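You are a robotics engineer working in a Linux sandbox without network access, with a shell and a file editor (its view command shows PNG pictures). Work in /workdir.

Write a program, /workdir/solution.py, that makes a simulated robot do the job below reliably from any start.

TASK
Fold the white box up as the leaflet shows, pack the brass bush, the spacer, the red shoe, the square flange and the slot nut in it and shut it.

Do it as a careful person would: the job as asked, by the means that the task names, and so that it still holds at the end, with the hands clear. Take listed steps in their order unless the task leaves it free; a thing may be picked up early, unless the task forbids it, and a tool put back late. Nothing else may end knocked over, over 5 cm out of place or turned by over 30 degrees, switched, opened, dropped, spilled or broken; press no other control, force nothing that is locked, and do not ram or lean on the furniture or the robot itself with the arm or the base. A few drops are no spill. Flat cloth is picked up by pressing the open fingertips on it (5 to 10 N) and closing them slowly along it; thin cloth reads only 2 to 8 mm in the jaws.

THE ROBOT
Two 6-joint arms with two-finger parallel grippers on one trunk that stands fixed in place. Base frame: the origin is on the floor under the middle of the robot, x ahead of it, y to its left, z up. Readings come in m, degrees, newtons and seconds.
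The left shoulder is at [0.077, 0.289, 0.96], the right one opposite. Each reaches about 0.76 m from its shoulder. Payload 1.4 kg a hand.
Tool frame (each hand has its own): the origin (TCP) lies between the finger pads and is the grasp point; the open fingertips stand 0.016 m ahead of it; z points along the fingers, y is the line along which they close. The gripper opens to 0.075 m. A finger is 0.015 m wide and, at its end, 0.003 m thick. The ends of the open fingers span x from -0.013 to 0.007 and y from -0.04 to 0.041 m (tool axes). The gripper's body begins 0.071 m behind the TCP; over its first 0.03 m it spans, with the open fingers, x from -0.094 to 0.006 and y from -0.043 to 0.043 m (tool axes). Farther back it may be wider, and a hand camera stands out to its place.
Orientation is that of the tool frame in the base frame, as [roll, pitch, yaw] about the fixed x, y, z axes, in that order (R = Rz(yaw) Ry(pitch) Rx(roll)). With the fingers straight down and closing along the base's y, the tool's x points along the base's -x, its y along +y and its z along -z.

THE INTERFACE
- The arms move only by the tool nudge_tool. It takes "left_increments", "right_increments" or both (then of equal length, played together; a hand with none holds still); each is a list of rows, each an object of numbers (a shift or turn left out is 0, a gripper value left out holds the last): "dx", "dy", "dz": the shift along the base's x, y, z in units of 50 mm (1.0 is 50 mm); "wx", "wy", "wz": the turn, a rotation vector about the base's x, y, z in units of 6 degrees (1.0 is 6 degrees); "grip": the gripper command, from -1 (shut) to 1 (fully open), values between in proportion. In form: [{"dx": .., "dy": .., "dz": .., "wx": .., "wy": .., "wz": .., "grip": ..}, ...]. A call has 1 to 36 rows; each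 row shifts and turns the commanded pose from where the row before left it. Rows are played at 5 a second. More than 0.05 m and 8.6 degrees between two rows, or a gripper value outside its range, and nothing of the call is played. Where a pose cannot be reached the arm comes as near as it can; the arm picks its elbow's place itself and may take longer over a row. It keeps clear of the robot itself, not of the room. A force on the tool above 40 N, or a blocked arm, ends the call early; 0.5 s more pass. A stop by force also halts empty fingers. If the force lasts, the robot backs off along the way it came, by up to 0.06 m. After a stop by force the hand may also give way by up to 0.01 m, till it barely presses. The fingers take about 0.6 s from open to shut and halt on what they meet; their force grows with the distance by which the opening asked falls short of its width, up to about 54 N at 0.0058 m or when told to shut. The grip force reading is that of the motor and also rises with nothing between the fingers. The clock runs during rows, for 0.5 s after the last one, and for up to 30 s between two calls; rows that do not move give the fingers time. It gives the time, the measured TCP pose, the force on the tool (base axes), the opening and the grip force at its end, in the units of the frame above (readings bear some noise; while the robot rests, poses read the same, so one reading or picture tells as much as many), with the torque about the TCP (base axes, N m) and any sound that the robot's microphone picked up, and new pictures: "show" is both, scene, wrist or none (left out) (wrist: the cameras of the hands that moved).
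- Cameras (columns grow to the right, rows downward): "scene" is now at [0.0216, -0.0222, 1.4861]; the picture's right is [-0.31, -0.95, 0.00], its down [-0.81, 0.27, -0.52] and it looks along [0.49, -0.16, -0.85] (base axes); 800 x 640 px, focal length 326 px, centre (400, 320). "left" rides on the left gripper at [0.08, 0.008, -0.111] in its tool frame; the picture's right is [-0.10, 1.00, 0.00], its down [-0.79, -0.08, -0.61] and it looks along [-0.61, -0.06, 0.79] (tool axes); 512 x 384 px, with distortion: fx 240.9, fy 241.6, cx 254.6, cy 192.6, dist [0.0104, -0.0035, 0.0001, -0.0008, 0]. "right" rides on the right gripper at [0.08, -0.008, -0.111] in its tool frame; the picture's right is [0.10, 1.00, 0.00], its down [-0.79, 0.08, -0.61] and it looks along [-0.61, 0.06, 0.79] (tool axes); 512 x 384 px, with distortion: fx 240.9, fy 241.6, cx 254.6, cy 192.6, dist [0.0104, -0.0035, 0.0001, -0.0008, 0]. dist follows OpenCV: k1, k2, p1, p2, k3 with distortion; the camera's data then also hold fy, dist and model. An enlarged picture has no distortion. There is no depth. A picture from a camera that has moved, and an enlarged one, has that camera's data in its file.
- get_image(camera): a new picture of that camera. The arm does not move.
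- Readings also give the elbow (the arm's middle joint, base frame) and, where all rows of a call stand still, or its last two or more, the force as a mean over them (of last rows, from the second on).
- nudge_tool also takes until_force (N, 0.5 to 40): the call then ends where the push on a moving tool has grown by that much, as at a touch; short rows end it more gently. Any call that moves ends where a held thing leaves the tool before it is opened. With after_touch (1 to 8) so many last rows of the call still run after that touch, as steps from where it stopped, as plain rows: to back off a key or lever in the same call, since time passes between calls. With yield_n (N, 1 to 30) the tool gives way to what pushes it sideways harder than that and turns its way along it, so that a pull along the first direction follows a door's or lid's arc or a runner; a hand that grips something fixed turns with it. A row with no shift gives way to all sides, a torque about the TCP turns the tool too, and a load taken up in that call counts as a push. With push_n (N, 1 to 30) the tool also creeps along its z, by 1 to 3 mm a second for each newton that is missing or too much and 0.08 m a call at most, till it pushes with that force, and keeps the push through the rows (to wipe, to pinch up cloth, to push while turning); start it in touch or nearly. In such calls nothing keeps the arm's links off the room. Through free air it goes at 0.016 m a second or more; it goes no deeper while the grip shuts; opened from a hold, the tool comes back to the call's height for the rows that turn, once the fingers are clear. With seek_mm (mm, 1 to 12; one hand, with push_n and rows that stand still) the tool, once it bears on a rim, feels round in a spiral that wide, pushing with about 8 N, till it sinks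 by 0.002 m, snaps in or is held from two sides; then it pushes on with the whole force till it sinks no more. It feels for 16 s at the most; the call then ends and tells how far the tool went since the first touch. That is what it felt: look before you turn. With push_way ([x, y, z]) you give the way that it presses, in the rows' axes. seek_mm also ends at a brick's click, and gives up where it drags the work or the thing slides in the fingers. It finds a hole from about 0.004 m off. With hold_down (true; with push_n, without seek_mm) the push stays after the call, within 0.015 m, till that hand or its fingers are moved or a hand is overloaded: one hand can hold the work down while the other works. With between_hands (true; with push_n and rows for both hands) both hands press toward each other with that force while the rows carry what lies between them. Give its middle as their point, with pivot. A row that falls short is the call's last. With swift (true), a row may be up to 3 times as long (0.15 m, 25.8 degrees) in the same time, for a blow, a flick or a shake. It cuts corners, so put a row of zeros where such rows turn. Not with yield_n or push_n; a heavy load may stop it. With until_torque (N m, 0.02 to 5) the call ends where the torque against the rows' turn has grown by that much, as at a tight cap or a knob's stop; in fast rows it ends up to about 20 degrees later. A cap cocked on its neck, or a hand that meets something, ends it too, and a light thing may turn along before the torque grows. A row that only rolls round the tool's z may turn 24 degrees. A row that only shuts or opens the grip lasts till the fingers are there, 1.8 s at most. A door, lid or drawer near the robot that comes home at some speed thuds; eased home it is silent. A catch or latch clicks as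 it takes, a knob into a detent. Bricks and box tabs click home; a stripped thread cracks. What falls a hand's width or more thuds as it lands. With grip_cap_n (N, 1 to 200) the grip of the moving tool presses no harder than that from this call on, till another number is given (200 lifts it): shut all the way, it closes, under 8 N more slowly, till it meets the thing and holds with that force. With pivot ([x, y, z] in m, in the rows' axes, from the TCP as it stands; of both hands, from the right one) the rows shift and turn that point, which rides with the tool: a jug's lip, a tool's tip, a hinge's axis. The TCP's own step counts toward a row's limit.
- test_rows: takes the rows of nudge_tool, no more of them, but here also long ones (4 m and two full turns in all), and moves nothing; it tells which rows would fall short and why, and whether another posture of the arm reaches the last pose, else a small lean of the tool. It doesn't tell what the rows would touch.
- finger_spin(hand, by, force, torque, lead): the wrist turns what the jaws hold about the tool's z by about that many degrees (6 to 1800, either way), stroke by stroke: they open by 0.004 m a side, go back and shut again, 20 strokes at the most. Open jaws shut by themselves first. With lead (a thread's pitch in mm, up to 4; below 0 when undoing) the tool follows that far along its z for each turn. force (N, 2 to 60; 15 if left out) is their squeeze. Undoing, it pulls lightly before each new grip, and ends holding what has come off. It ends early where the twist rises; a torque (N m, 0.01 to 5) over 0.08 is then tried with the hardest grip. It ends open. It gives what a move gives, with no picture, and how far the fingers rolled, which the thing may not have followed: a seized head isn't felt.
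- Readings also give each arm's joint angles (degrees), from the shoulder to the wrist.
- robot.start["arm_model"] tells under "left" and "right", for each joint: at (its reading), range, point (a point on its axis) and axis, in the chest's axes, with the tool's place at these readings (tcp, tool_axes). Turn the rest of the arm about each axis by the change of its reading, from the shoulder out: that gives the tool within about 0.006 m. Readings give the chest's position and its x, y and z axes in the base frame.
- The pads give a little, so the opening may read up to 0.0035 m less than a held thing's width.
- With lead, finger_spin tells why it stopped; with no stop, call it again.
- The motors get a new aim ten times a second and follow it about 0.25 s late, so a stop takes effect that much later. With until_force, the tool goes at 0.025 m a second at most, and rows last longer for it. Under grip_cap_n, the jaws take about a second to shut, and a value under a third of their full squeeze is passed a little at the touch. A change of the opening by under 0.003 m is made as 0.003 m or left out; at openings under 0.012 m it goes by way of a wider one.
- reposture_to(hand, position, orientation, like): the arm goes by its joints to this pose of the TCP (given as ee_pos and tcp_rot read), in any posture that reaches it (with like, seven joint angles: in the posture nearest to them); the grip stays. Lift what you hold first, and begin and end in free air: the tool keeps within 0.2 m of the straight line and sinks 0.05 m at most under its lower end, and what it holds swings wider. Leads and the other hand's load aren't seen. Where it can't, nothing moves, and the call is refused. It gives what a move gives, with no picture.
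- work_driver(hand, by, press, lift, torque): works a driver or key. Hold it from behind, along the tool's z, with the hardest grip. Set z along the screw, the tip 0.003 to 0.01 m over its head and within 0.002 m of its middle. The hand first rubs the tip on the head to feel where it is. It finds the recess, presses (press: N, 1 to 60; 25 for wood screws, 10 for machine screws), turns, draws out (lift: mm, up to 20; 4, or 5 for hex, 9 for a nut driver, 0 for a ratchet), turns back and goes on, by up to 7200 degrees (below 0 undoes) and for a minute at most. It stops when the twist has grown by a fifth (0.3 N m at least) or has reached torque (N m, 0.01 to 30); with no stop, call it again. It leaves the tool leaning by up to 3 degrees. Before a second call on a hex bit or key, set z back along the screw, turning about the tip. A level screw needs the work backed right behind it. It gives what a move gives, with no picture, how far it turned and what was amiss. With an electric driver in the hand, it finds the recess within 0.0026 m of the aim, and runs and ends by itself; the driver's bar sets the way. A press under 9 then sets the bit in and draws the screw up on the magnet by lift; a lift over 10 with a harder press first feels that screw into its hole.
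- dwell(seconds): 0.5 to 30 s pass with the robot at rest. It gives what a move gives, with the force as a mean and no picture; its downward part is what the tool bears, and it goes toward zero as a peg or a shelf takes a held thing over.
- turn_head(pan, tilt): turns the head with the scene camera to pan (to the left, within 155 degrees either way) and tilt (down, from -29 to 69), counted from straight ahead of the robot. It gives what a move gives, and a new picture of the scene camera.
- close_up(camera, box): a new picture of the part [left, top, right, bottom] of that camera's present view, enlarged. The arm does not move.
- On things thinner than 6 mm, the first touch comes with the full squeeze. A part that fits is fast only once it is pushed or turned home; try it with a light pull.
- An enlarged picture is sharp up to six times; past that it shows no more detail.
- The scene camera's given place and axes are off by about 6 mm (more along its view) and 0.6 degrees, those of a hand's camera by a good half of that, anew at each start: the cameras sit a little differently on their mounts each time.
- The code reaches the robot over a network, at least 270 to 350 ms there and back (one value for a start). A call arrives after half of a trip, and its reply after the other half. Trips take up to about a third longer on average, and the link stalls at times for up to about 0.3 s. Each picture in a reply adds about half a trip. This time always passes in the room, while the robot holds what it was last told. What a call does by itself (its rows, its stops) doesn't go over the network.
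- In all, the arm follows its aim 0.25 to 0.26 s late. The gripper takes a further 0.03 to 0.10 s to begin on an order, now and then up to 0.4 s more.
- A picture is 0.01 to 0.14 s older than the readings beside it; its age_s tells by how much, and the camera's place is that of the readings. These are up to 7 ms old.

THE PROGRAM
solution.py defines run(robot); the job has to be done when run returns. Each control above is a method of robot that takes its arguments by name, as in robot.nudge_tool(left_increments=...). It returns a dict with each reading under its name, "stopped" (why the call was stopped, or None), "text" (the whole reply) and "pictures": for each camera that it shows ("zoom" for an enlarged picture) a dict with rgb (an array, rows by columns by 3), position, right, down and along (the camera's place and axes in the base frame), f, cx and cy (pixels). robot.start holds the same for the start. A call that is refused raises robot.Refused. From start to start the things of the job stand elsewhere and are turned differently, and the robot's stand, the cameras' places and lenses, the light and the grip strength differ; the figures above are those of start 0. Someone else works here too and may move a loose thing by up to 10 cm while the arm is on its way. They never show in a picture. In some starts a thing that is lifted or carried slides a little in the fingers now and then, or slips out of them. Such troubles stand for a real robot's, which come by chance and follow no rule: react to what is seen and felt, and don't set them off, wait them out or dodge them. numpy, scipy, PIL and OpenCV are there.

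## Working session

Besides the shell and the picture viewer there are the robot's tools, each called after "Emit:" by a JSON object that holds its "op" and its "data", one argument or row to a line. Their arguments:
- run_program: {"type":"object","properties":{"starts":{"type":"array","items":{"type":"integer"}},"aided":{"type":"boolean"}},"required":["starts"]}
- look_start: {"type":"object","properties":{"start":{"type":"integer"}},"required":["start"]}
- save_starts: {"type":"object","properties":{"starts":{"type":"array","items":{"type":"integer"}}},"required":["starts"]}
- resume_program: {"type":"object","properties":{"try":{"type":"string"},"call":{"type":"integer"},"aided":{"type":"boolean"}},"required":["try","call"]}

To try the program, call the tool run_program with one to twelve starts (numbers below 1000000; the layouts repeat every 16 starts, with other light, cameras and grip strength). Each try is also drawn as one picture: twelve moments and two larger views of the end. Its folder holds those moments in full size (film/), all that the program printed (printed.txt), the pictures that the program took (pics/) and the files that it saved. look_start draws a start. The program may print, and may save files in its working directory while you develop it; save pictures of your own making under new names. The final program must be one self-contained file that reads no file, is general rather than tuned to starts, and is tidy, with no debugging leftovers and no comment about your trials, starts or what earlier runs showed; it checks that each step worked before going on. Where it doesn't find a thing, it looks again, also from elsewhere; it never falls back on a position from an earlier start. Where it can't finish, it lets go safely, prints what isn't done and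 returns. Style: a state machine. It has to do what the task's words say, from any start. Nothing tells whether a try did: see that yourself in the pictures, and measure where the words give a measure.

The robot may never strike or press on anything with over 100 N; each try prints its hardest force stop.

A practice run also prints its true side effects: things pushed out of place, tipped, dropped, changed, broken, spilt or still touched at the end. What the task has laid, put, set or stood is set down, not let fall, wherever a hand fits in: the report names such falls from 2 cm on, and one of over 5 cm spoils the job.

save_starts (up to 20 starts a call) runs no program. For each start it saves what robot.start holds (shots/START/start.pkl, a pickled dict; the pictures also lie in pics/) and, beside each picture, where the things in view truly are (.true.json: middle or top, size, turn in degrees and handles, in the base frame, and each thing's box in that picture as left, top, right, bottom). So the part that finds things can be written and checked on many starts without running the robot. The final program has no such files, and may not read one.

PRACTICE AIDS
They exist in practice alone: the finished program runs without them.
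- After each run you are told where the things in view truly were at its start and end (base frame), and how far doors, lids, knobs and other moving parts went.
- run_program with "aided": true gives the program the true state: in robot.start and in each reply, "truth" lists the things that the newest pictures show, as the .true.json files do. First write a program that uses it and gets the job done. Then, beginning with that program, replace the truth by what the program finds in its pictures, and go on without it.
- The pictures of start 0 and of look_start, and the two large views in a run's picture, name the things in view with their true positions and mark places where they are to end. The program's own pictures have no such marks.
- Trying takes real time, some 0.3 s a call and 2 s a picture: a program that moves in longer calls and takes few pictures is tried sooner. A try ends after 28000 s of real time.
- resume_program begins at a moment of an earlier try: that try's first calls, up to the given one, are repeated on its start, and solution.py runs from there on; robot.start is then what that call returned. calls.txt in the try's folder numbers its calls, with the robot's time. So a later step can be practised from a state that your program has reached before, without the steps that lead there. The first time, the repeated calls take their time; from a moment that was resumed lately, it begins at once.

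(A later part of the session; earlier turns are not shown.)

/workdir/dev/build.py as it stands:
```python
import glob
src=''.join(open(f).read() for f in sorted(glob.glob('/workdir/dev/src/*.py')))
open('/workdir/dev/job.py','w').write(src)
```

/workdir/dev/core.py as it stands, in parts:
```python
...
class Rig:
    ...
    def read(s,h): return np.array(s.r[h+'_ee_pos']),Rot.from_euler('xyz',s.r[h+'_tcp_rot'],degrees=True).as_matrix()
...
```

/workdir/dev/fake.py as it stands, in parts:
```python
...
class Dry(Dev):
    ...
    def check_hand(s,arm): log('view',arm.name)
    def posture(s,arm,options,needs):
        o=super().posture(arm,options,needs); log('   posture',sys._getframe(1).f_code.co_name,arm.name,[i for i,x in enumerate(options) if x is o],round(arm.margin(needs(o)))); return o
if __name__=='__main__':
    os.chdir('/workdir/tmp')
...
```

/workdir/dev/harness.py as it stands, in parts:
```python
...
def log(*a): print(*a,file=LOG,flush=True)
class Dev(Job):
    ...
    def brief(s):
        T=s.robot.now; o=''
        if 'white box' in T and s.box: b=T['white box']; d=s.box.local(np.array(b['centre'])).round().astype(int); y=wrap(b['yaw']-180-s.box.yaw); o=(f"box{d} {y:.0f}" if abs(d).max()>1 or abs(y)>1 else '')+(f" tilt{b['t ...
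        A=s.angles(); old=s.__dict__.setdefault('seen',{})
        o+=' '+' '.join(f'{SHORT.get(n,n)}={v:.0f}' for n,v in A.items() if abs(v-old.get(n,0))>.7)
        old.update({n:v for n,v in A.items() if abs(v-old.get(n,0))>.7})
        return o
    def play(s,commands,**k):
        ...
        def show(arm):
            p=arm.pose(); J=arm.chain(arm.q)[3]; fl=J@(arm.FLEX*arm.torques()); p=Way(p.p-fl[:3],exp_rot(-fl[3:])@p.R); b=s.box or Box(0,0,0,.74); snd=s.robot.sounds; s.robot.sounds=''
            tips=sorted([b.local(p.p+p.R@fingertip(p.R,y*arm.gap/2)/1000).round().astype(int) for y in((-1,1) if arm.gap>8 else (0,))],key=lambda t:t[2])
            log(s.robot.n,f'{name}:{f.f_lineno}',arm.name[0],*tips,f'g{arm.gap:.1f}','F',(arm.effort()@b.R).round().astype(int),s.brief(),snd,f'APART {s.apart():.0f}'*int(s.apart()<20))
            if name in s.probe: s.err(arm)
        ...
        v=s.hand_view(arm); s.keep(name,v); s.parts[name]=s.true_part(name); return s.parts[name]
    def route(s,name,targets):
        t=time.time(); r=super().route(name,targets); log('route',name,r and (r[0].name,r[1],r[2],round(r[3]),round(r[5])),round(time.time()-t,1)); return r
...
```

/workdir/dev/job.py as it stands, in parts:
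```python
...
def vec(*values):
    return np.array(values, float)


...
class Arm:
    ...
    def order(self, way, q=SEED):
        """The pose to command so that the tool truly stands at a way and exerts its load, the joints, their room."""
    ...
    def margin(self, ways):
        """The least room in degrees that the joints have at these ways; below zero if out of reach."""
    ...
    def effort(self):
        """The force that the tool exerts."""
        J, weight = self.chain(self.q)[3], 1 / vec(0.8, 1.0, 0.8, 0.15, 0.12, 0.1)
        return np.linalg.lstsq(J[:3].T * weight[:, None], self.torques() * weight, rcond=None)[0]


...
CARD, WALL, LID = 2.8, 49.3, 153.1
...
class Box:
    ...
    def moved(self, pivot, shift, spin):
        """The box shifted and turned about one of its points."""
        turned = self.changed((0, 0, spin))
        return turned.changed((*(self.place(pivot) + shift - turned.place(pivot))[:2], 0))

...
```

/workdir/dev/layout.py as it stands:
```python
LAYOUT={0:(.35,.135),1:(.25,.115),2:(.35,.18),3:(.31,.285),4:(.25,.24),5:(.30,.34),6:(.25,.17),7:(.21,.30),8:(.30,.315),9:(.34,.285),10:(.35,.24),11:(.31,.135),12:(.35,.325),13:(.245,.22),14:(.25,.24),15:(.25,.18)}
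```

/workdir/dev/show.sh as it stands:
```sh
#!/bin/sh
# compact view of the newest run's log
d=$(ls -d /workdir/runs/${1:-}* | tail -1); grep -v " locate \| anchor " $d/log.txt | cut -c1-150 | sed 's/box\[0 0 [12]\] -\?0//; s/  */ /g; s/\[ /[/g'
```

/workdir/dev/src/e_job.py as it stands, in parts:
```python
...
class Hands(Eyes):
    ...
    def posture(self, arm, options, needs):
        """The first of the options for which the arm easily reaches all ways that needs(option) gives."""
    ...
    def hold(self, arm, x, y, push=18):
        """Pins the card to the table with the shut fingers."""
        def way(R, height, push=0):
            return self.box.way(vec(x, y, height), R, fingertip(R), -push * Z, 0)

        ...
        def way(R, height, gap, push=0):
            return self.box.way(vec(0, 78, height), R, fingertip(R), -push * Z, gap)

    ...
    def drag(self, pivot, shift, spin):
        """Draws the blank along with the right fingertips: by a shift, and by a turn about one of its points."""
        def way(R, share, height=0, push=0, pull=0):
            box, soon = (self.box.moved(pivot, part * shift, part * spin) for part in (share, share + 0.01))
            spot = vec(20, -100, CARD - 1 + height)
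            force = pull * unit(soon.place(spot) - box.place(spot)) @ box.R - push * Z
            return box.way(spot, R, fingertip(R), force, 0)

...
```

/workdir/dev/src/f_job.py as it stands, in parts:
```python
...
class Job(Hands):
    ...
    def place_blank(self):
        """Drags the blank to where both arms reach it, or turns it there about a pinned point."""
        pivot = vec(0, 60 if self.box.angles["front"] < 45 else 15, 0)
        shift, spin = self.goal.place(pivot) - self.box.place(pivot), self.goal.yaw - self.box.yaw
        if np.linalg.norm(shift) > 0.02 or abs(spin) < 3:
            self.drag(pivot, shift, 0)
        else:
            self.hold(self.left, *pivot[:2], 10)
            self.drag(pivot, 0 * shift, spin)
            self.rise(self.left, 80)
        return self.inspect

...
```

View /workdir/runs/073_start12/film.png

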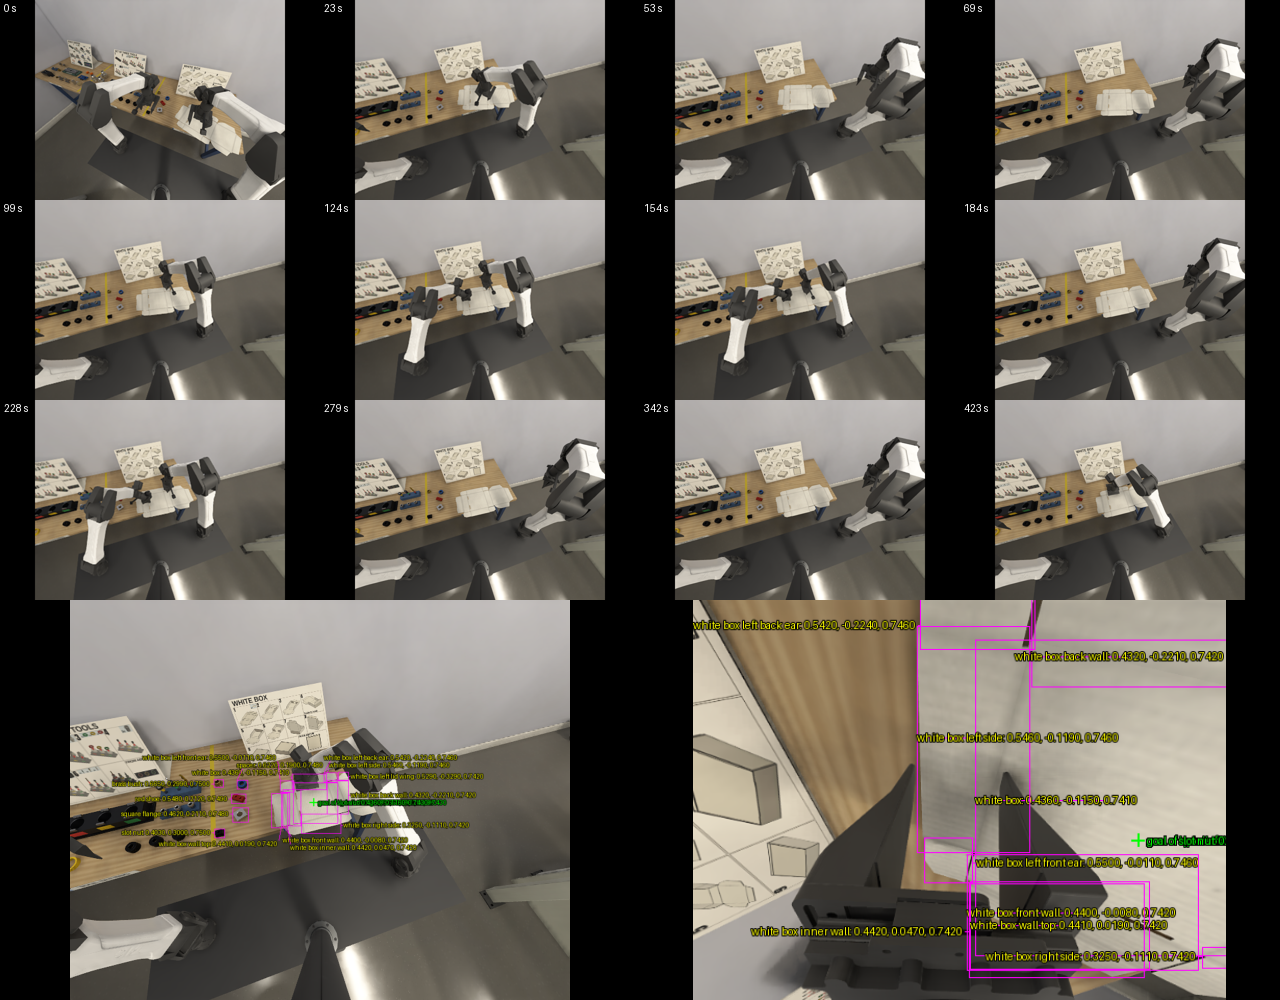

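```bash
cd /workdir/runs; grep -l "prise" 0[4-7]*/log.txt | tr '\n' ' '; echo; grep -h "prise" $(grep -l "prise" 0[4-7]*/log.txt | tail -4) | cut -c1-120 | head -40; grep -h "curl" 06[0-4]*/log.txt | cut -c1-120 | tail -32; grep -n "def prise" -A32 ../dev/e_job_072.bak; tail -5 073*/calls.txt | cut -c1-300
```

```text
040_start12/log.txt 050_start12/log.txt 051_start12/log.txt 053_start12/log.txt 058_start12/log.txt 059_start12/log.txt 060_start12/log.txt 
166 prise:681 r [ 151 -199    9] [  92 -202    9] g58.4 F [  1  -4 -39] box[ -72 -103    1] -89   
167 prise:683 r [ 138 -200    8] [  98 -202    8] g40.0 F [  1  -4 -38] box[ -72 -104    1] -89   
168 prise:697 r [ 131 -228   -5] [  72 -228   -2] g58.4 F [  3   0 -19]    
169 prise:699 r [ 125 -229   -5] [  74 -229   -2] g51.2 F [  2   0 -19]    
170 prise:703 r [  72 -230   -2] [ 122 -230    3] g50.4 F [  1   0 -16]  fW=12  
171 prise:704 r [  71 -228   -6] [ 109 -229   13] g42.4 F [-13  -1   1]  fW=36  
172 prise:706 r [  71 -227   13] [ 123 -226   40] g58.4 F [-2  0  4]  fW=14  
181 prise:697 r [ -82 -228   -2] [-140 -228   -2] g58.0 F [ -2   0 -17] box[ 7 -6  2] -4   APART 16
182 prise:699 r [-135 -228   -3] [ -83 -228   -2] g52.0 F [ -2   0 -15] box[ 7 -6  2] -4   APART 16
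183 prise:703 r [ -84 -228    0] [-129 -228    7] g45.2 F [ -1   0 -15] box[ 7 -6  2] -4 nW=12  APART 18
184 prise:704 r [ -87 -228    1] [-100 -228    7] g14.8 F [ 6 -1 -4] box[ 7 -6  2] -4 nW=6  APART 17
185 prise:706 r [ -72 -229   13] [-123 -228   41] g58.4 F [1 0 2] box[ 7 -6  1] -4   APART 17
168 prise:697 r [ 130 -221   -4] [  72 -222   -1] g58.0 F [  3   0 -20]    
169 prise:699 r [ 124 -222   -4] [  73 -222   -2] g51.2 F [  2   0 -19]    
170 prise:703 r [  71 -223   -2] [ 121 -222    3] g50.0 F [  1   0 -16]  fW=12  
171 prise:704 r [  69 -222   -6] [ 107 -222   12] g42.4 F [-10  -1  -3]  fW=36  
172 prise:706 r [  71 -221   12] [ 123 -220   40] g58.4 F [-3  0  5]  fW=13  
182 prise:697 r [ -83 -222   -3] [-141 -222   -3] g58.4 F [ -3   0 -10]    
183 prise:699 r [-126 -222   -3] [ -82 -222   -2] g44.4 F [-3 -1 -8]    
184 prise:703 r [ -82 -222    0] [-121 -222    5] g39.2 F [ -1   0 -13]  nW=11  
185 prise:704 r [ -80 -222    0] [-112 -222   18] g37.2 F [ 6 -1 -9]  nW=32  APART 17
186 prise:706 r [ -72 -221   13] [-124 -221   40] g58.4 F [2 0 5]  nW=10  APART 18
196 prise:697 r [  -6 -331   -4] [  -6 -274   -2] g56.8 F [  0  -3 -18]    
197 prise:699 r [  -6 -324   -4] [  -6 -274   -2] g49.6 F [  0  -3 -17]    
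198 prise:703 r [  -6 -273   -2] [  -5 -322    3] g49.2 F [ -1  -2 -15]  tuck=11  
199 prise:704 r [  -5 -281    0] [  -5 -315   18] g38.4 F [ -2   6 -10]  tuck=34  
200 prise:706 r [  -2 -276   12] [  -1 -326   40] g57.2 F [-1  4  6]  tuck=11  
168 prise:698 r [ 133 -229   -4] [  58 -229   -2] g74.4 F [  4  -1 -20]    
169 prise:700 r [ 124 -229   -4] [  58 -230   -2] g65.6 F [  3  -1 -20]    
170 prise:704 r [  57 -231   -2] [ 121 -230    5] g64.4 F [  2   0 -19]  fW=13  
171 prise:705 r [  53 -227   -4] [  96 -228   16] g48.0 F [ -2  -2 -15]  fW=15  
172 prise:707 r [  56 -226   13] [ 122 -226   48] g74.4 F [-2 -1  4]    
173 prise:698 r [ 131 -229   -4] [  56 -230   -2] g74.4 F [  4  -1 -19]    
174 prise:700 r [ 122 -229   -4] [  56 -230   -2] g66.4 F [  3  -1 -19]  fW=16  
175 prise:704 r [  57 -230   -2] [ 119 -229    5] g62.0 F [  2  -1 -18]  fW=30  
176 prise:705 r [  59 -230   -3] [ 101 -230   19] g47.2 F [-10  -4  -3]  fW=60  
177 prise:707 r [  55 -227   13] [ 121 -227   49] g75.2 F [-1  0  2]  fW=28  
189 prise:698 r [ -67 -229   -3] [-142 -228   -3] g74.8 F [ -4  -3 -10]    
190 prise:700 r [-126 -228   -3] [ -67 -229   -2] g59.2 F [-4 -4 -9]    
191 prise:704 r [ -62 -229   -1] [-120 -229    6] g58.4 F [ -2  -2 -15]  nW=13  
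198 curl:789 r [  63 -218    3] [ 103 -218   25] g45.2 F [ -5   1 -12] box[-3  1  2] -1 fW=67  
199 curl:789 r [  64 -216    5] [  96 -217   28] g39.6 F [ -9   2 -11] box[-7  2  2] -1 fW=72  
200 curl:789 r [  62 -216    7] [  88 -216   30] g34.8 F [ -3  -1 -20] box[-15   4   2] -2 fW=72  
201 curl:789 r [  62 -216    7] [  88 -216   31] g34.8 F [ -4  -1 -19] box[-16   4   2] -2   
202 curl:799 r [  54 -220   49] [ 112 -220   96] g74.8 F [-7  2  8] box[-17   4   2] -2 fW=39  
207 curl:778 r [ 124 -221    0] [  50 -220    2] g74.8 F [  3   0 -20] box[0 0 2] -0   
208 curl:782 r [ 105 -221    0] [  49 -221    2] g56.4 F [  3   0 -20] box[0 0 2] -0 fW=54  
209 curl:789 r [  51 -221    3] [  98 -221    6] g46.4 F [  2   0 -20] box[0 0 2] -0 fW=76  
210 curl:789 r [  50 -220    2] [  86 -220   10] g36.4 F [  0   0 -18] box[0 0 2] -0 fW=97  
211 curl:789 r [  50 -220    2] [  78 -220   12] g29.6 F [ -2   1 -17] box[0 0 2] -0 fW=119  
212 curl:789 r [  51 -222    3] [  69 -222   12] g20.0 F [ -5   2 -13] box[0 0 2] -0 fW=147  
213 curl:789 r [  52 -221    4] [  63 -221   12] g13.2 F [ -5   2 -15] box[0 0 2] -0 fW=158  
214 curl:789 r [  53 -220    6] [  62 -221   14] g12.8 F [ -4   1 -19] box[0 0 2] -0 fW=157 fB=85  
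215 curl:799 r [  48 -223   48] [ 105 -223   96] g75.2 F [-8  3  8] box[ 0 -1  2] -0 fW=87  
220 curl:778 r [  29 -221    1] [  96 -221   33] g74.0 F [  2   0 -20]    
221 curl:789 r [  29 -221    1] [  83 -221   33] g62.4 F [  2   0 -19] box[0 0 2] 0 fW=100  
222 curl:789 r [  30 -222    1] [  74 -222   27] g50.8 F [ -1   1 -17] box[1 0 2] 0 fW=116  
223 curl:789 r [  30 -222    2] [  65 -222   23] g40.8 F [  0   0 -19] box[1 0 2] 0 fW=134  
224 curl:789 r [  32 -221    2] [  58 -221   17] g30.0 F [  0   0 -19]  fW=151  
225 curl:789 r [  31 -222    3] [  48 -222   13] g19.2 F [  2  -1 -24]  fW=164  
226 curl:797 r [  50 -221    7] [  30 -221    7] g20.0 F [  0   0 -14] box[1 0 2] 0 fW=172  
227 curl:798 r [  31 -221    3] [  48 -221   14] g20.0 F [  4  -2 -17] box[1 0 2] 0 fW=164  
228 curl:799 r [  34 -221   50] [  97 -221   89] g74.4 F [-2  1  2] box[ 3 -1  2] 0 fW=100  
233 curl:778 r [ -79 -214   -7] [-153 -214   -3] g74.4 F [-1  0 -6] box[-4  0 13] -2 tilt11   
234 curl:782 r [ -89 -213   -8] [-142 -213   -4] g53.2 F [ 0  0 -2] box[-5  0 12] -1 tilt10   
235 curl:789 r [ -74 -214   -4] [-117 -214    1] g44.0 F [ 1  0 -3] box[-5  2 11] -0 tilt10   
236 curl:789 r [ -59 -212   -7] [ -94 -212    1] g35.2 F [1 1 1] box[-11   4  22] 2 tilt21   
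237 curl:789 r [ -56 -212   -7] [ -80 -212    1] g25.2 F [ 3  0 -4] box[-15   4  27] 2 tilt28   
238 curl:789 r [ -57 -211   -7] [ -70 -211   -1] g14.8 F [ 3 -1 -8] box[-16   4  26] 3 tilt28   
239 curl:799 r [ -58 -218   48] [-128 -219   76] g75.2 F [2 1 5] box[-14   2   2] 4   
244 curl:778 r [ -81 -213   -8] [-156 -214   -4] g75.2 F [-1  1  0] box[-3  0 11] -2 tilt12   
245 curl:782 r [ -91 -212   -9] [-142 -212   -5] g50.8 F [0 0 1] box[-3  0 10] -2 tilt11   
84:    def prise(self, arm, flap, R, angle, squeeze):
85-        """Bends a flap that lies low a little farther and returns the angle that it keeps.
86-
87-        One finger stands on the card behind the crease, the other is drawn against the flap's edge, and
88-        the hand rocks on the standing finger.
89-        """
90-        hinge, out, length, _ = flap
91-        span = OPEN - 9
92-        outer, behind = np.sign(R[:, 1] @ out), span - length * cos(angle)
93-
94-        def way(rock, gap, push=0, height=CARD - 0.5, jaws=None):
95-            rocked = tilt(out, rock) @ R
96-            foot = hinge * (1, 1, 0) - behind * out + height * Z
97-            return self.box.way(foot, rocked, fingertip(rocked, -outer * gap / 2), -push * Z, jaws)
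98-
99-        rock = next((rock for rock in (28, 24, 20, 17) if arm.margin([way(rock, span)]) > 3), 14)
100-        self.move(arm, [way(-2, OPEN, height=30, jaws=OPEN), way(-2, OPEN, height=14), way(-2, OPEN, height=7),
101-                        way(-2, OPEN, 4), way(-2, OPEN, 4), way(-2, OPEN, 25)])
102-        self.move(arm, [way(-2, span, 25, jaws=0)], rest=3, grip_cap_n=18)
103-        held = arm.gap
104-        if not span - 10 < held < OPEN - 2:
105-            raise Setback("the finger missed the flap's edge")
106-        self.move(arm, [way(6, held, 25)], swing=4)
107-        self.move(arm, [way(rock, held - 4, 25)], swing=4, grip_cap_n=squeeze)
108-        slipped = arm.gap < behind + 4
109-        self.move(arm, [way(rock, OPEN, 15, jaws=OPEN)] * 2 + [way(rock, OPEN), way(rock, OPEN, height=14)], grip_cap_n=200)
110-        if slipped:
111-            raise Setback("the flap's edge slipped off the finger")
112-        slope = rock - 2 + np.degrees(length * sin(angle) / span)
113-        return max(angle, set_after(slope + np.degrees(np.arcsin(behind * sin(slope) / length))))
114-
115-    def arc(self, flap, R, angle, under=0, push=True, extra=0):
116-        """The way at which the outer finger holds a flap at this angle: first by its edge, then by its back."""
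156 418.4 s nudge_tool
157 419.7 s nudge_tool
158 421.1 s nudge_tool
159 422.4 s nudge_tool
160 422.8 s close_up
```

```bash
cd /workdir/dev; python3 - <<'E'
s=open('harness.py').read()
s=s.replace("""(arm.effort()@b.R).round().astype(int),s.brief()""","""(arm.effort()@b.R).round().astype(int),f"ft{np.linalg.norm(s.robot.last[arm.name+'_ft_force']):.0f}",s.brief()""")
s=s.replace("""    def route(s,name,targets):""","""    def posture(s,arm,options,needs):
        o=super().posture(arm,options,needs); w=needs(o); log('   posture',sys._getframe(1).f_code.co_name,[i for i,x in enumerate(options) if x is o],round(arm.margin(w)),*[arm.order(x)[1].round().astype(int) for x in w[:2]]); return o
    def route(s,name,targets):""")
open('harness.py','w').write(s)
s=open('src/e_job.py').read()
s=s.replace("""        def way(R, share, height=0, push=0, pull=0):
            box, soon = (self.box.moved(pivot, part * shift, part * spin) for part in (share, share + 0.01))
            spot = vec(20, -100, CARD - 1 + height)
""","""        def way(R, share, height=0, push=0, pull=0):
            box, soon = (self.box.moved(pivot, part * shift, part * spin) for part in (share, share + 0.01))
            spot = vec(0, -240 if spin else -100, CARD - 1 + height)
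""")
open('src/e_job.py','w').write(s)
s=open('src/f_job.py').read()
s=s.replace("self.hold(self.left, *pivot[:2], 10)","self.hold(self.left, *pivot[:2], 4)")
open('src/f_job.py','w').write(s)
E
cat > ../solution.py <<'E'
import sys; sys.path.insert(0,'/workdir/dev')
import harness
def run(robot): harness.run(robot,resume=('073_start12',150),most=1,fine={'curl':1})
E
```

```text
(no output)
```

Emit:
{"op": "resume_program", "data": {
  "try": "073_start12",
  "call": 150,
  "aided": true
}}

```text
start 12: the program ran to its end; ended at 632 s after 183 calls; force stops 1, the hardest at 51 N; side effects: sample box left side is still touched; picture: runs/074_start12/film.png
truly, at the start (base frame, m): white box middle [0.477, -0.137, 0.741], turned 165.0 degrees; brass bush middle [0.665, 0.299, 0.75], turned 50.0 degrees; white box inside top [0.476, -0.139, 0.743], turned 165.0 degrees; spacer middle [0.622, 0.19, 0.748], turned -124.0 degrees; red shoe middle [0.548, 0.212, 0.749], turned 56.0 degrees; square flange middle [0.462, 0.211, 0.748], turned -67.0 degrees; slot nut middle [0.403, 0.3, 0.75], turned 87.0 degrees; white box right side middle [0.369, -0.108, 0.741], turned to -0.0 degrees (shut 90.0, open 0.0); white box right front ear middle [0.397, -0.004, 0.741], turned to -0.0 degrees (shut 90.0, open 0.0); white box right back ear middle [0.342, -0.21, 0.741], turned to 0.0 degrees (shut 90.0, open 0.0); white box front wall middle [0.504, -0.034, 0.741], turned to -0.0 degrees (shut 90.0, open 0.0); white box back wall middle [0.449, -0.24, 0.741], turned to -0.0 degrees (shut 90.0, open 0.0); white box wall top middle [0.512, -0.007, 0.741], turned to -0.0 degrees (shut 90.0, open 0.0); white box inner wall middle [0.519, 0.019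, 0.741], turned to -0.0 degrees (shut 90.0, open 0.0); white box right lid wing middle [0.325, -0.314, 0.741], turned to 0.0 degrees (shut 90.0, open 0.0); black collet nut middle [0.439, 0.459, 0.752], turned 0.0 degrees
truly, at the end (base frame, m): white box middle [0.301, -0.131, 0.742], turned -175.0 degrees; brass bush middle [0.665, 0.299, 0.75], turned 50.0 degrees; white box inside top [0.301, -0.133, 0.743], turned -175.0 degrees; spacer middle [0.622, 0.19, 0.748], turned -124.0 degrees; red shoe middle [0.548, 0.212, 0.749], turned 56.0 degrees; square flange middle [0.462, 0.211, 0.748], turned -67.0 degrees; slot nut middle [0.403, 0.3, 0.75], turned 87.0 degrees; white box left side middle [0.409, -0.121, 0.753], turned to 28.0 degrees (shut 90.0, open 0.0); white box left back ear middle [0.419, -0.226, 0.753], turned to -0.2 degrees (shut 90.0, open 0.0); white box left front ear middle [0.399, -0.014, 0.753], turned to -0.3 degrees (shut 90.0, open 0.0); white box back wall middle [0.311, -0.237, 0.742], turned to 0.2 degrees (shut 90.0, open 0.0); white box front wall middle [0.291, -0.025, 0.742], turned to 0.5 degrees (shut 90.0, open 0.0); white box wall top middle [0.289, 0.003, 0.742], turned to -0.0 degrees (shut 90.0, open 0.0); white box left lid wing middle [0.421, -0.331, 0.742], turned to 0.4 degrees (shut 90.0, open 0.0); white box inner wall middle [0.286, 0.03, 0.742], turned to -0.0 degrees (shut 90.0, open 0.0); white box right side middle [0.19, -0.141, 0.742], turned to 0.1 degrees (shut 90.0, open 0.0)
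truly, parts that move: white box right side turns from 90 (shut) to 0 (open) degrees: -0 at the start, -0 to 0.1 on the way, 0.1 at the end; white box right front ear turns from 90 (shut) to 0 (open) degrees: -0 at the start, -0 to -0 on the way, 0 at the end; white box right back ear turns from 90 (shut) to 0 (open) degrees: 0 at the start, 0 to 0.3 on the way, 0.2 at the end; white box front wall turns from 90 (shut) to 0 (open) degrees: -0 at the start, -0 to 0.9 on the way, 0.5 at the end; white box back wall turns from 90 (shut) to 0 (open) degrees: -0 at the start, -0 to 0.9 on the way, 0.2 at the end; white box wall top turns from 90 (shut) to 0 (open) degrees: -0 at the start, -0 to -0 on the way, -0 at the end; white box inner wall turns from 90 (shut) to 0 (open) degrees: -0 at the start, -0 to -0 on the way, -0 at the end; white box right lid wing turns from 90 (shut) to 0 (open) degrees: 0 at the start, 0 to 0 on the way, 0 at the end
SETBACK a move was stopped (stopped in row 1 (right hand): the force on the tool passed its limit at 51 N (the readings are from after the stop); the commanded pose is now the measured one)
```

```bash
cd /workdir/dev; ./show.sh
```

```text
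== fold_sides 150 403.3
 posture bend [0] 31 [21 64 57 57 80 -67] [27 41 107 0 95 -66]
153 curl:807 r [139 -16 67] [65 -16 68] g74.4 F [1 -1 -10] ft8 
154 curl:807 r [149 -16 56] [75 -16 58] g74.4 F [0 -1 -9] ft5 
155 curl:807 r [145 -18 32] [71 -17 35] g74.4 F [0 0 -4] ft4 
156 curl:807 r [147 -16 17] [73 -16 19] g74.4 F [1 -1 -10] ft4 
157 curl:807 r [147 -15 9] [73 -15 11] g74.4 F [1 -1 -9] ft2 
158 curl:807 r [147 -16 -1] [73 -16 2] g74.8 F [1 0 -8] ft7 
159 curl:807 r [148 -16 -1] [73 -16 2] g74.8 F [1 0 -8] ft5 
160 curl:807 r [147 -16 0] [73 -16 2] g74.4 F [1 0 -12] ft8 
161 curl:807 r [147 -16 0] [73 -15 2] g74.4 F [2 -1 -16] ft12 
162 curl:807 r [146 -16 0] [72 -16 2] g74.4 F [3 0 -19] ft17 
163 curl:807 r [146 -15 1] [72 -16 3] g74.4 F [3 -1 -24] ft22 
164 curl:811 r [137 -16 2] [72 -16 3] g65.2 F [3 -1 -22] ft22 
165 curl:811 r [137 -15 2] [71 -16 3] g65.2 F [3 -1 -21] ft22 
166 curl:811 r [137 -15 2] [71 -16 3] g65.2 F [3 -1 -21] ft22 
167 curl:819 r [73 -14 3] [138 -14 10] g64.8 F [2 -1 -23] ft21 far=10 
168 curl:819 r [73 -14 3] [137 -14 9] g64.4 F [2 -1 -23] ft21 
169 curl:819 r [75 -14 4] [135 -14 18] g62.0 F [2 -1 -22] ft21 far=19 
170 curl:819 r [77 -15 4] [135 -15 18] g60.0 F [2 -1 -22] ft20 
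171 curl:819 r [80 -14 5] [134 -14 25] g57.6 F [0 -1 -21] ft18 far=28 
172 curl:819 r [81 -14 5] [131 -14 23] g52.8 F [0 -1 -19] ft17 box[-2 0 1] 0 far=7 
173 curl:819 r [82 -15 5] [123 -15 24] g45.6 F [-2 0 -18] ft16 box[-2 0 1] 0 
174 curl:819 r [82 -15 5] [123 -15 24] g45.6 F [-2 0 -18] ft16 box[-2 0 1] 0 
175 curl:828 r [81 -14 5] [126 -14 26] g50.0 F [-2 0 -13] ft10 box[-2 0 1] 0 
176 curl:828 r [77 -15 5] [123 -15 25] g50.4 F [0 0 -11] ft5 box[-5 0 1] 0 
177 curl:828 r [75 -16 5] [133 -16 30] g62.8 F [1 0 -12] ft6 box[-7 0 1] 0 
178 curl:828 r [74 -16 4] [143 -17 34] g74.4 F [1 0 -11] ft8 box[-8 0 1] 0 
179 curl:828 r [72 -16 4] [141 -16 33] g74.8 F [1 0 -7] ft4 box[-8 0 1] 0 
180 curl:828 r [71 -16 3] [140 -16 32] g74.8 F [1 0 -3] ft2 box[-8 0 1] 0 
181 curl:828 r [70 -16 30] [140 -15 59] g74.8 F [1 0 -1] ft2 box[-8 0 1] 0 
182 curl:828 r [71 -16 58] [140 -16 87] g74.8 F [0 0 -1] ft3 box[-8 0 1] 0 
185 curl:807 r [146 -19 55] [71 -18 57] g74.8 F [0 0 -3] ft5 
186 curl:807 r [145 -18 36] [71 -18 38] g74.8 F [0 0 -5] ft2 
187 curl:807 r [145 -17 16] [70 -17 18] g74.8 F [0 0 -6] ft6 
188 curl:807 r [145 -18 10] [70 -18 12] g74.8 F [0 0 -5] ft4 
189 curl:807 r [148 -17 1] [73 -17 3] g74.8 F [0 0 -7] ft7 
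190 curl:807 r [147 -17 0] [73 -17 2] g74.8 F [0 0 -6] ft5 
191 curl:807 r [147 -18 1] [73 -17 2] g74.8 F [1 0 -9] ft9 
192 curl:807 r [147 -18 0] [72 -17 2] g74.8 F [2 0 -14] ft13 
193 curl:807 r [147 -18 1] [72 -17 3] g74.8 F [2 0 -18] ft16 
194 curl:807 r [147 -17 1] [72 -17 3] g74.8 F [3 0 -23] ft21 
195 curl:811 r [137 -16 1] [72 -16 3] g64.8 F [3 0 -23] ft22 
196 curl:811 r [136 -16 2] [75 -16 3] g61.2 F [3 0 -23] ft20 
197 curl:811 r [137 -17 2] [80 -16 3] g56.8 F [2 0 -23] ft20 far=8 
198 curl:819 r [83 -15 4] [137 -15 11] g55.2 F [1 0 -22] ft21 far=18 
199 curl:819 r [82 -15 3] [137 -15 11] g55.2 F [1 0 -22] ft20 
200 curl:819 r [82 -15 4] [135 -15 18] g54.4 F [0 0 -21] ft18 far=26 
201 curl:819 r [82 -15 4] [135 -15 18] g54.4 F [0 0 -20] ft19 
202 curl:819 r [86 -14 5] [130 -15 24] g48.4 F [-3 0 -16] ft15 box[-4 0 1] 1 far=32 
203 curl:819 r [86 -14 5] [130 -15 24] g48.4 F [-3 0 -16] ft15 box[-4 0 1] 1 
204 curl:819 r [82 -14 6] [121 -15 28] g44.8 F [-4 0 -17] ft15 box[-11 -1 1] 1 far=37 
205 curl:819 r [82 -14 6] [121 -15 27] g44.4 F [-4 0 -17] ft15 box[-11 -1 1] 1 
206 curl:819 r [78 -15 6] [114 -15 32] g44.4 F [-3 0 -19] ft16 box[-14 0 1] 1 far=43 
207 curl:819 r [78 -14 6] [114 -15 32] g44.4 F [-2 0 -19] ft16 box[-14 0 1] 1 
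208 curl:819 r [78 -14 8] [111 -15 38] g44.4 F [-3 -1 -19] ft17 box[-14 0 1] 1 far=50 
209 curl:819 r [78 -14 8] [111 -15 37] g44.4 F [-3 -1 -19] ft17 box[-14 0 1] 1 
210 curl:828 r [76 -15 7] [114 -16 41] g50.4 F [-2 -1 -15] ft11 box[-15 0 1] 1 far=23 
211 curl:828 r [75 -14 7] [113 -15 40] g50.8 F [1 -1 -12] ft7 box[-15 0 1] 1 
212 curl:828 r [75 -15 6] [121 -15 47] g62.0 F [1 -1 -12] ft6 box[-16 0 1] 1 
213 curl:828 r [75 -13 6] [131 -14 55] g74.4 F [2 -1 -13] ft8 box[-16 0 1] 1 
214 curl:828 r [74 -15 6] [130 -16 54] g74.4 F [1 0 -7] ft5 box[-16 0 1] 1 
215 curl:828 r [72 -14 4] [129 -14 53] g75.2 F [3 0 -4] ft2 box[-16 0 1] 1 
216 curl:828 r [70 -16 32] [127 -16 80] g75.2 F [4 0 -4] ft3 box[-16 0 1] 1 
217 curl:828 r [71 -16 60] [128 -15 109] g75.2 F [2 0 -3] ft2 box[-16 0 1] 1 
220 curl:807 r [142 -17 55] [67 -17 57] g75.2 F [0 0 -5] ft5 
221 curl:807 r [141 -16 37] [66 -16 39] g75.2 F [1 -1 -8] ft2 
222 curl:807 r [141 -17 18] [66 -17 20] g75.2 F [1 0 -8] ft1 
223 curl:807 r [142 -18 11] [66 -17 14] g75.2 F [1 0 -9] ft2 
224 curl:807 r [142 -16 3] [67 -16 6] g75.2 F [1 0 -9] ft1 
225 curl:807 r [142 -16 3] [67 -16 6] g75.2 F [1 0 -9] ft1 
226 curl:807 r [142 -17 0] [67 -16 2] g75.2 F [1 0 -9] ft5 
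227 curl:807 r [141 -17 1] [67 -17 3] g74.8 F [2 0 -13] ft11 
228 curl:807 r [142 -17 1] [67 -17 3] g75.2 F [3 0 -18] ft15 
229 curl:807 r [142 -17 1] [68 -17 3] g74.8 F [3 0 -24] ft19 
230 curl:811 r [134 -16 1] [68 -16 3] g65.6 F [3 0 -23] ft20 
231 curl:811 r [134 -16 1] [68 -16 3] g65.6 F [3 0 -23] ft20 
232 curl:811 r [134 -16 1] [68 -16 3] g65.6 F [3 0 -23] ft20 
233 curl:819 r [70 -14 3] [132 -14 9] g62.0 F [2 -1 -21] ft21 far=34 
234 curl:819 r [70 -14 3] [132 -14 9] g62.0 F [2 -1 -22] ft21 
235 curl:819 r [72 -14 3] [129 -14 17] g58.4 F [1 -1 -20] ft20 far=44 
236 curl:819 r [72 -14 3] [129 -14 17] g58.4 F [1 -1 -20] ft20 
237 curl:819 r [72 -15 3] [124 -15 22] g56.0 F [0 -1 -20] ft21 far=54 
238 curl:819 r [72 -15 3] [124 -15 22] g56.0 F [0 -1 -20] ft20 
239 curl:819 r [73 -15 4] [120 -15 28] g52.8 F [-1 -1 -19] ft19 far=63 
240 curl:819 r [73 -15 4] [120 -15 28] g52.8 F [-1 -1 -19] ft19 
241 curl:819 r [74 -14 5] [114 -15 32] g48.0 F [-3 -1 -17] ft15 box[-4 0 1] 0 far=69 
242 curl:819 r [74 -14 5] [114 -15 32] g48.0 F [-3 -1 -17] ft15 box[-4 0 1] 0 
244 play:602 l [-141 584 260] [-195 636 261] g75.2 F [0 0 3] ft2 box[-12 0 1] 0 far=61 STOP:row 1 (right hand): the held thing left the tool;
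245 curl:819 r [77 -16 2] [107 -17 29] g41.2 F [-18 0 -3] ft24 box[-13 0 1] 0 far=59 
246 curl:819 r [77 -16 1] [107 -17 29] g41.2 F [-19 0 -2] ft24 box[-13 0 1] 0 
247 curl:828 r [73 -15 2] [110 -16 36] g50.0 F [-10 0 -6] ft21 box[-13 0 1] 0 far=36 
248 curl:828 r [74 -15 3] [112 -16 36] g50.4 F [-11 0 0] ft12 box[-13 0 1] 0 
249 curl:828 r [74 -16 3] [121 -16 44] g62.4 F [-11 0 -1] ft13 box[-13 0 1] 0 
250 curl:828 r [74 -15 3] [129 -16 52] g74.0 F [-9 0 -1] ft12 box[-13 0 1] 0 
251 curl:828 r [72 -15 3] [128 -15 52] g74.4 F [-6 -1 0] ft6 box[-14 -1 1] 0 
252 curl:828 r [67 -18 3] [124 -18 51] g74.8 F [1 0 -1] ft4 box[-18 -2 1] 0 
253 curl:828 r [52 -24 21] [112 -22 65] g75.2 F [2 0 2] ft2 box[-19 -3 2] 0 
254 curl:828 r [52 -24 50] [113 -22 94] g75.2 F [3 0 2] ft2 box[-19 -3 2] 0 
258 curl:807 r [136 -20 54] [61 -20 56] g75.2 F [0 0 -2] ft3 
259 curl:807 r [137 -20 35] [61 -19 37] g75.2 F [0 0 -4] ft3 
260 curl:807 r [136 -20 15] [60 -20 17] g75.2 F [0 0 -3] ft3 
261 curl:807 r [136 -20 7] [61 -20 10] g75.2 F [0 0 -3] ft2 
262 curl:807 r [136 -20 0] [61 -20 2] g75.2 F [0 0 -2] ft1 
263 curl:807 r [136 -20 0] [61 -20 2] g75.2 F [0 0 -3] ft1 
264 curl:807 r [136 -21 0] [61 -20 2] g75.2 F [1 0 -7] ft7 
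265 curl:807 r [136 -21 0] [60 -21 2] g75.2 F [2 0 -11] ft13 
266 curl:807 r [136 -20 0] [60 -20 3] g75.2 F [3 0 -16] ft16 
267 curl:807 r [136 -21 0] [61 -20 3] g75.2 F [3 0 -20] ft22 
268 curl:811 r [124 -19 0] [60 -19 2] g64.0 F [3 0 -20] ft22 far=39 
269 curl:811 r [124 -19 0] [60 -19 2] g64.0 F [3 0 -20] ft21 
270 curl:811 r [124 -19 0] [60 -19 2] g64.0 F [3 0 -20] ft22 
271 curl:819 r [61 -18 3] [120 -18 8] g58.8 F [2 0 -19] ft22 far=54 
272 curl:819 r [62 -18 3] [120 -18 8] g58.4 F [2 0 -19] ft22 
273 curl:819 r [62 -19 2] [112 -19 13] g51.6 F [1 0 -19] ft21 far=70 
274 curl:819 r [61 -19 2] [112 -19 13] g51.6 F [1 0 -19] ft21 
275 curl:819 r [62 -19 2] [102 -19 16] g42.4 F [0 0 -19] ft23 far=88 
276 curl:819 r [62 -19 2] [102 -19 16] g42.4 F [0 0 -19] ft23 
277 curl:819 r [62 -21 3] [91 -21 17] g32.4 F [-1 0 -18] ft25 far=105 
278 curl:819 r [62 -21 3] [92 -22 17] g32.4 F [-1 0 -18] ft24 
279 curl:819 r [63 -20 4] [81 -20 17] g22.4 F [0 0 -22] ft24 far=124 
280 curl:819 r [62 -20 4] [81 -20 17] g22.4 F [1 0 -22] ft22 
281 curl:819 r [66 -20 7] [78 -20 18] g16.0 F [-1 0 -22] ft19 far=136 fB=-2 fF=-2 
282 curl:819 r [65 -19 7] [77 -20 17] g15.6 F [-1 0 -23] ft20 far=136 fB=-4 fF=-4 
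283 curl:828 r [65 -18 7] [84 -19 24] g26.0 F [0 0 -19] ft12 far=121 fB=-1 fF=-1 
284 curl:828 r [65 -20 5] [85 -20 23] g26.4 F [-3 0 -9] ft9 far=120 
285 curl:828 r [65 -20 5] [94 -21 31] g38.8 F [-2 0 -10] ft9 far=105 
286 curl:828 r [66 -20 5] [104 -20 39] g50.4 F [-3 0 -9] ft12 far=89 
287 curl:828 r [66 -20 5] [113 -21 46] g62.8 F [-3 0 -8] ft10 far=74 
288 curl:828 r [66 -19 5] [121 -19 54] g74.0 F [-1 0 -10] ft10 
289 curl:828 r [64 -20 4] [120 -21 53] g74.4 F [-2 0 -4] ft3 
290 curl:828 r [62 -21 4] [119 -21 53] g74.4 F [0 0 -1] ft1 
291 curl:828 r [59 -20 30] [116 -20 79] g74.8 F [3 0 -3] ft4 
292 curl:828 r [60 -20 59] [117 -20 107] g74.8 F [1 0 -1] ft1 
295 curl:807 r [43 -20 69] [117 -20 77] g74.8 F [0 0 2] ft4 
296 curl:807 r [40 -20 63] [113 -20 80] g74.8 F [0 0 2] ft4 
297 curl:807 r [36 -21 57] [107 -20 83] g74.8 F [-1 0 2] ft4 
298 curl:807 r [34 -20 52] [100 -19 86] g74.8 F [-2 0 3] ft3 
299 curl:807 r [35 -20 35] [102 -20 69] g74.8 F [1 0 -1] ft3 
300 curl:807 r [34 -20 17] [100 -19 51] g74.8 F [4 0 -6] ft1 
301 curl:807 r [37 -18 11] [104 -18 46] g74.8 F [3 0 -6] ft2 far=70 
302 curl:807 r [43 -16 9] [108 -16 45] g74.8 F [4 0 -11] ft5 far=65 
303 curl:807 r [44 -17 9] [109 -17 45] g74.8 F [2 0 -8] ft3 far=64 
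304 curl:807 r [45 -16 8] [111 -16 45] g75.2 F [-1 0 -8] ft6 far=63 
305 curl:807 r [42 -16 4] [108 -16 40] g75.2 F [-2 0 -9] ft8 box[-11 -4 1] 2 far=53 
306 curl:807 r [43 -17 4] [108 -17 41] g75.2 F [-2 0 -12] ft14 box[-11 -4 1] 2 
307 curl:807 r [43 -16 5] [109 -16 41] g75.2 F [-2 0 -17] ft18 box[-11 -4 1] 2 
308 curl:819 r [46 -17 6] [100 -17 45] g66.8 F [-8 0 -10] ft14 box[-15 -4 1] 2 far=60 
309 curl:819 r [45 -16 5] [98 -17 43] g64.4 F [-7 0 -11] ft12 box[-18 -4 2] 2 far=57 
311 play:602 l [-122 587 261] [-176 639 261] g75.2 F [0 0 2] ft1 box[-36 -6 1] 2 STOP:row 1 (right hand): the held thing left the tool; the c
312 curl:819 r [41 -19 4] [81 -19 39] g52.4 F [-8 0 -12] ft21 box[-38 -6 2] 3 
313 curl:819 r [42 -19 4] [81 -19 39] g52.4 F [-9 0 -12] ft21 box[-38 -6 2] 3 
314 curl:819 r [44 -18 4] [80 -19 38] g49.6 F [-13 0 -10] ft22 box[-40 -6 2] 3 far=55 
315 curl:819 r [44 -18 5] [80 -19 39] g49.6 F [-12 0 -11] ft19 box[-40 -6 2] 3 
316 curl:826 r [43 -18 4] [82 -19 35] g49.6 F [-18 1 -4] ft16 box[-42 -7 2] 3 far=50 
317 curl:826 r [39 -17 3] [81 -18 31] g49.6 F [-18 0 -2] ft15 box[-47 -9 2] 4 far=43 front=1 
318 curl:826 r [35 -17 2] [78 -17 26] g49.6 F [-17 0 1] ft16 box[-53 -11 2] 6 far=37 
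319 curl:826 r [31 -16 1] [74 -16 19] g46.8 F [-15 0 1] ft15 box[-60 -12 2] 6 far=30 
320 curl:826 r [28 -16 0] [73 -16 14] g46.8 F [-14 0 3] ft16 box[-63 -12 2] 6 tilt1 far=25 
321 curl:826 r [22 -17 0] [67 -16 9] g45.6 F [-11 0 2] ft17 box[-69 -12 3] 6 tilt1 far=20 
322 curl:826 r [20 -17 -1] [64 -16 5] g44.0 F [-9 0 1] ft15 box[-73 -12 4] 7 tilt2 far=16 
323 curl:826 r [43 -17 -2] [-1 -18 0] g44.0 F [-4 0 -2] ft13 box[-93 -14 5] 6 tilt2 far=8 back=1 
324 curl:826 r [42 -18 -2] [-2 -18 0] g44.0 F [-4 0 -2] ft14 box[-95 -14 5] 6 tilt2 
325 curl:826 r [41 -18 -2] [-3 -18 0] g44.0 F [-4 0 -2] ft13 box[-95 -14 5] 6 tilt2 
326 curl:827 r [-4 -19 0] [40 -19 1] g44.0 F [-4 -1 -2] ft17 box[-95 -14 2] 6 far=9 
327 curl:827 r [-5 -19 0] [39 -19 4] g44.0 F [-3 -1 -5] ft19 box[-95 -14 2] 6 far=13 
328 curl:827 r [-5 -20 0] [38 -20 7] g44.0 F [-1 -1 -9] ft26 box[-95 -14 2] 6 far=17 
329 curl:827 r [-5 -22 -1] [38 -22 9] g44.0 F [2 -1 -14] ft28 box[-95 -14 2] 6 far=21 
330 curl:827 r [-7 -23 -2] [35 -23 11] g44.0 F [7 -1 -21] ft34 box[-95 -14 2] 6 far=26 
332 play:602 l [-123 586 261] [-177 639 261] g75.2 F [0 0 3] ft2 box[-95 -14 2] 6 far=28 STOP:row 1 (right hand): the force on the tool passed 
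332 curl:827 r [-4 -23 1] [37 -23 16] g43.6 F [0 0 0] ft18 box[-95 -14 2] 6 
SETBACK a move was stopped (stopped in row 1 (right hand): the force on the tool passed its limit at 51 N (the readings are from after the stop); the 
end {'far': 28.0, 'far back ear': -0.2, 'far front ear': -0.3, 'back': 0.2, 'front': 0.5, 'top': -0.0, 'far wing': 0.4, 'inner': -0.0, 'near': 0.1}
```

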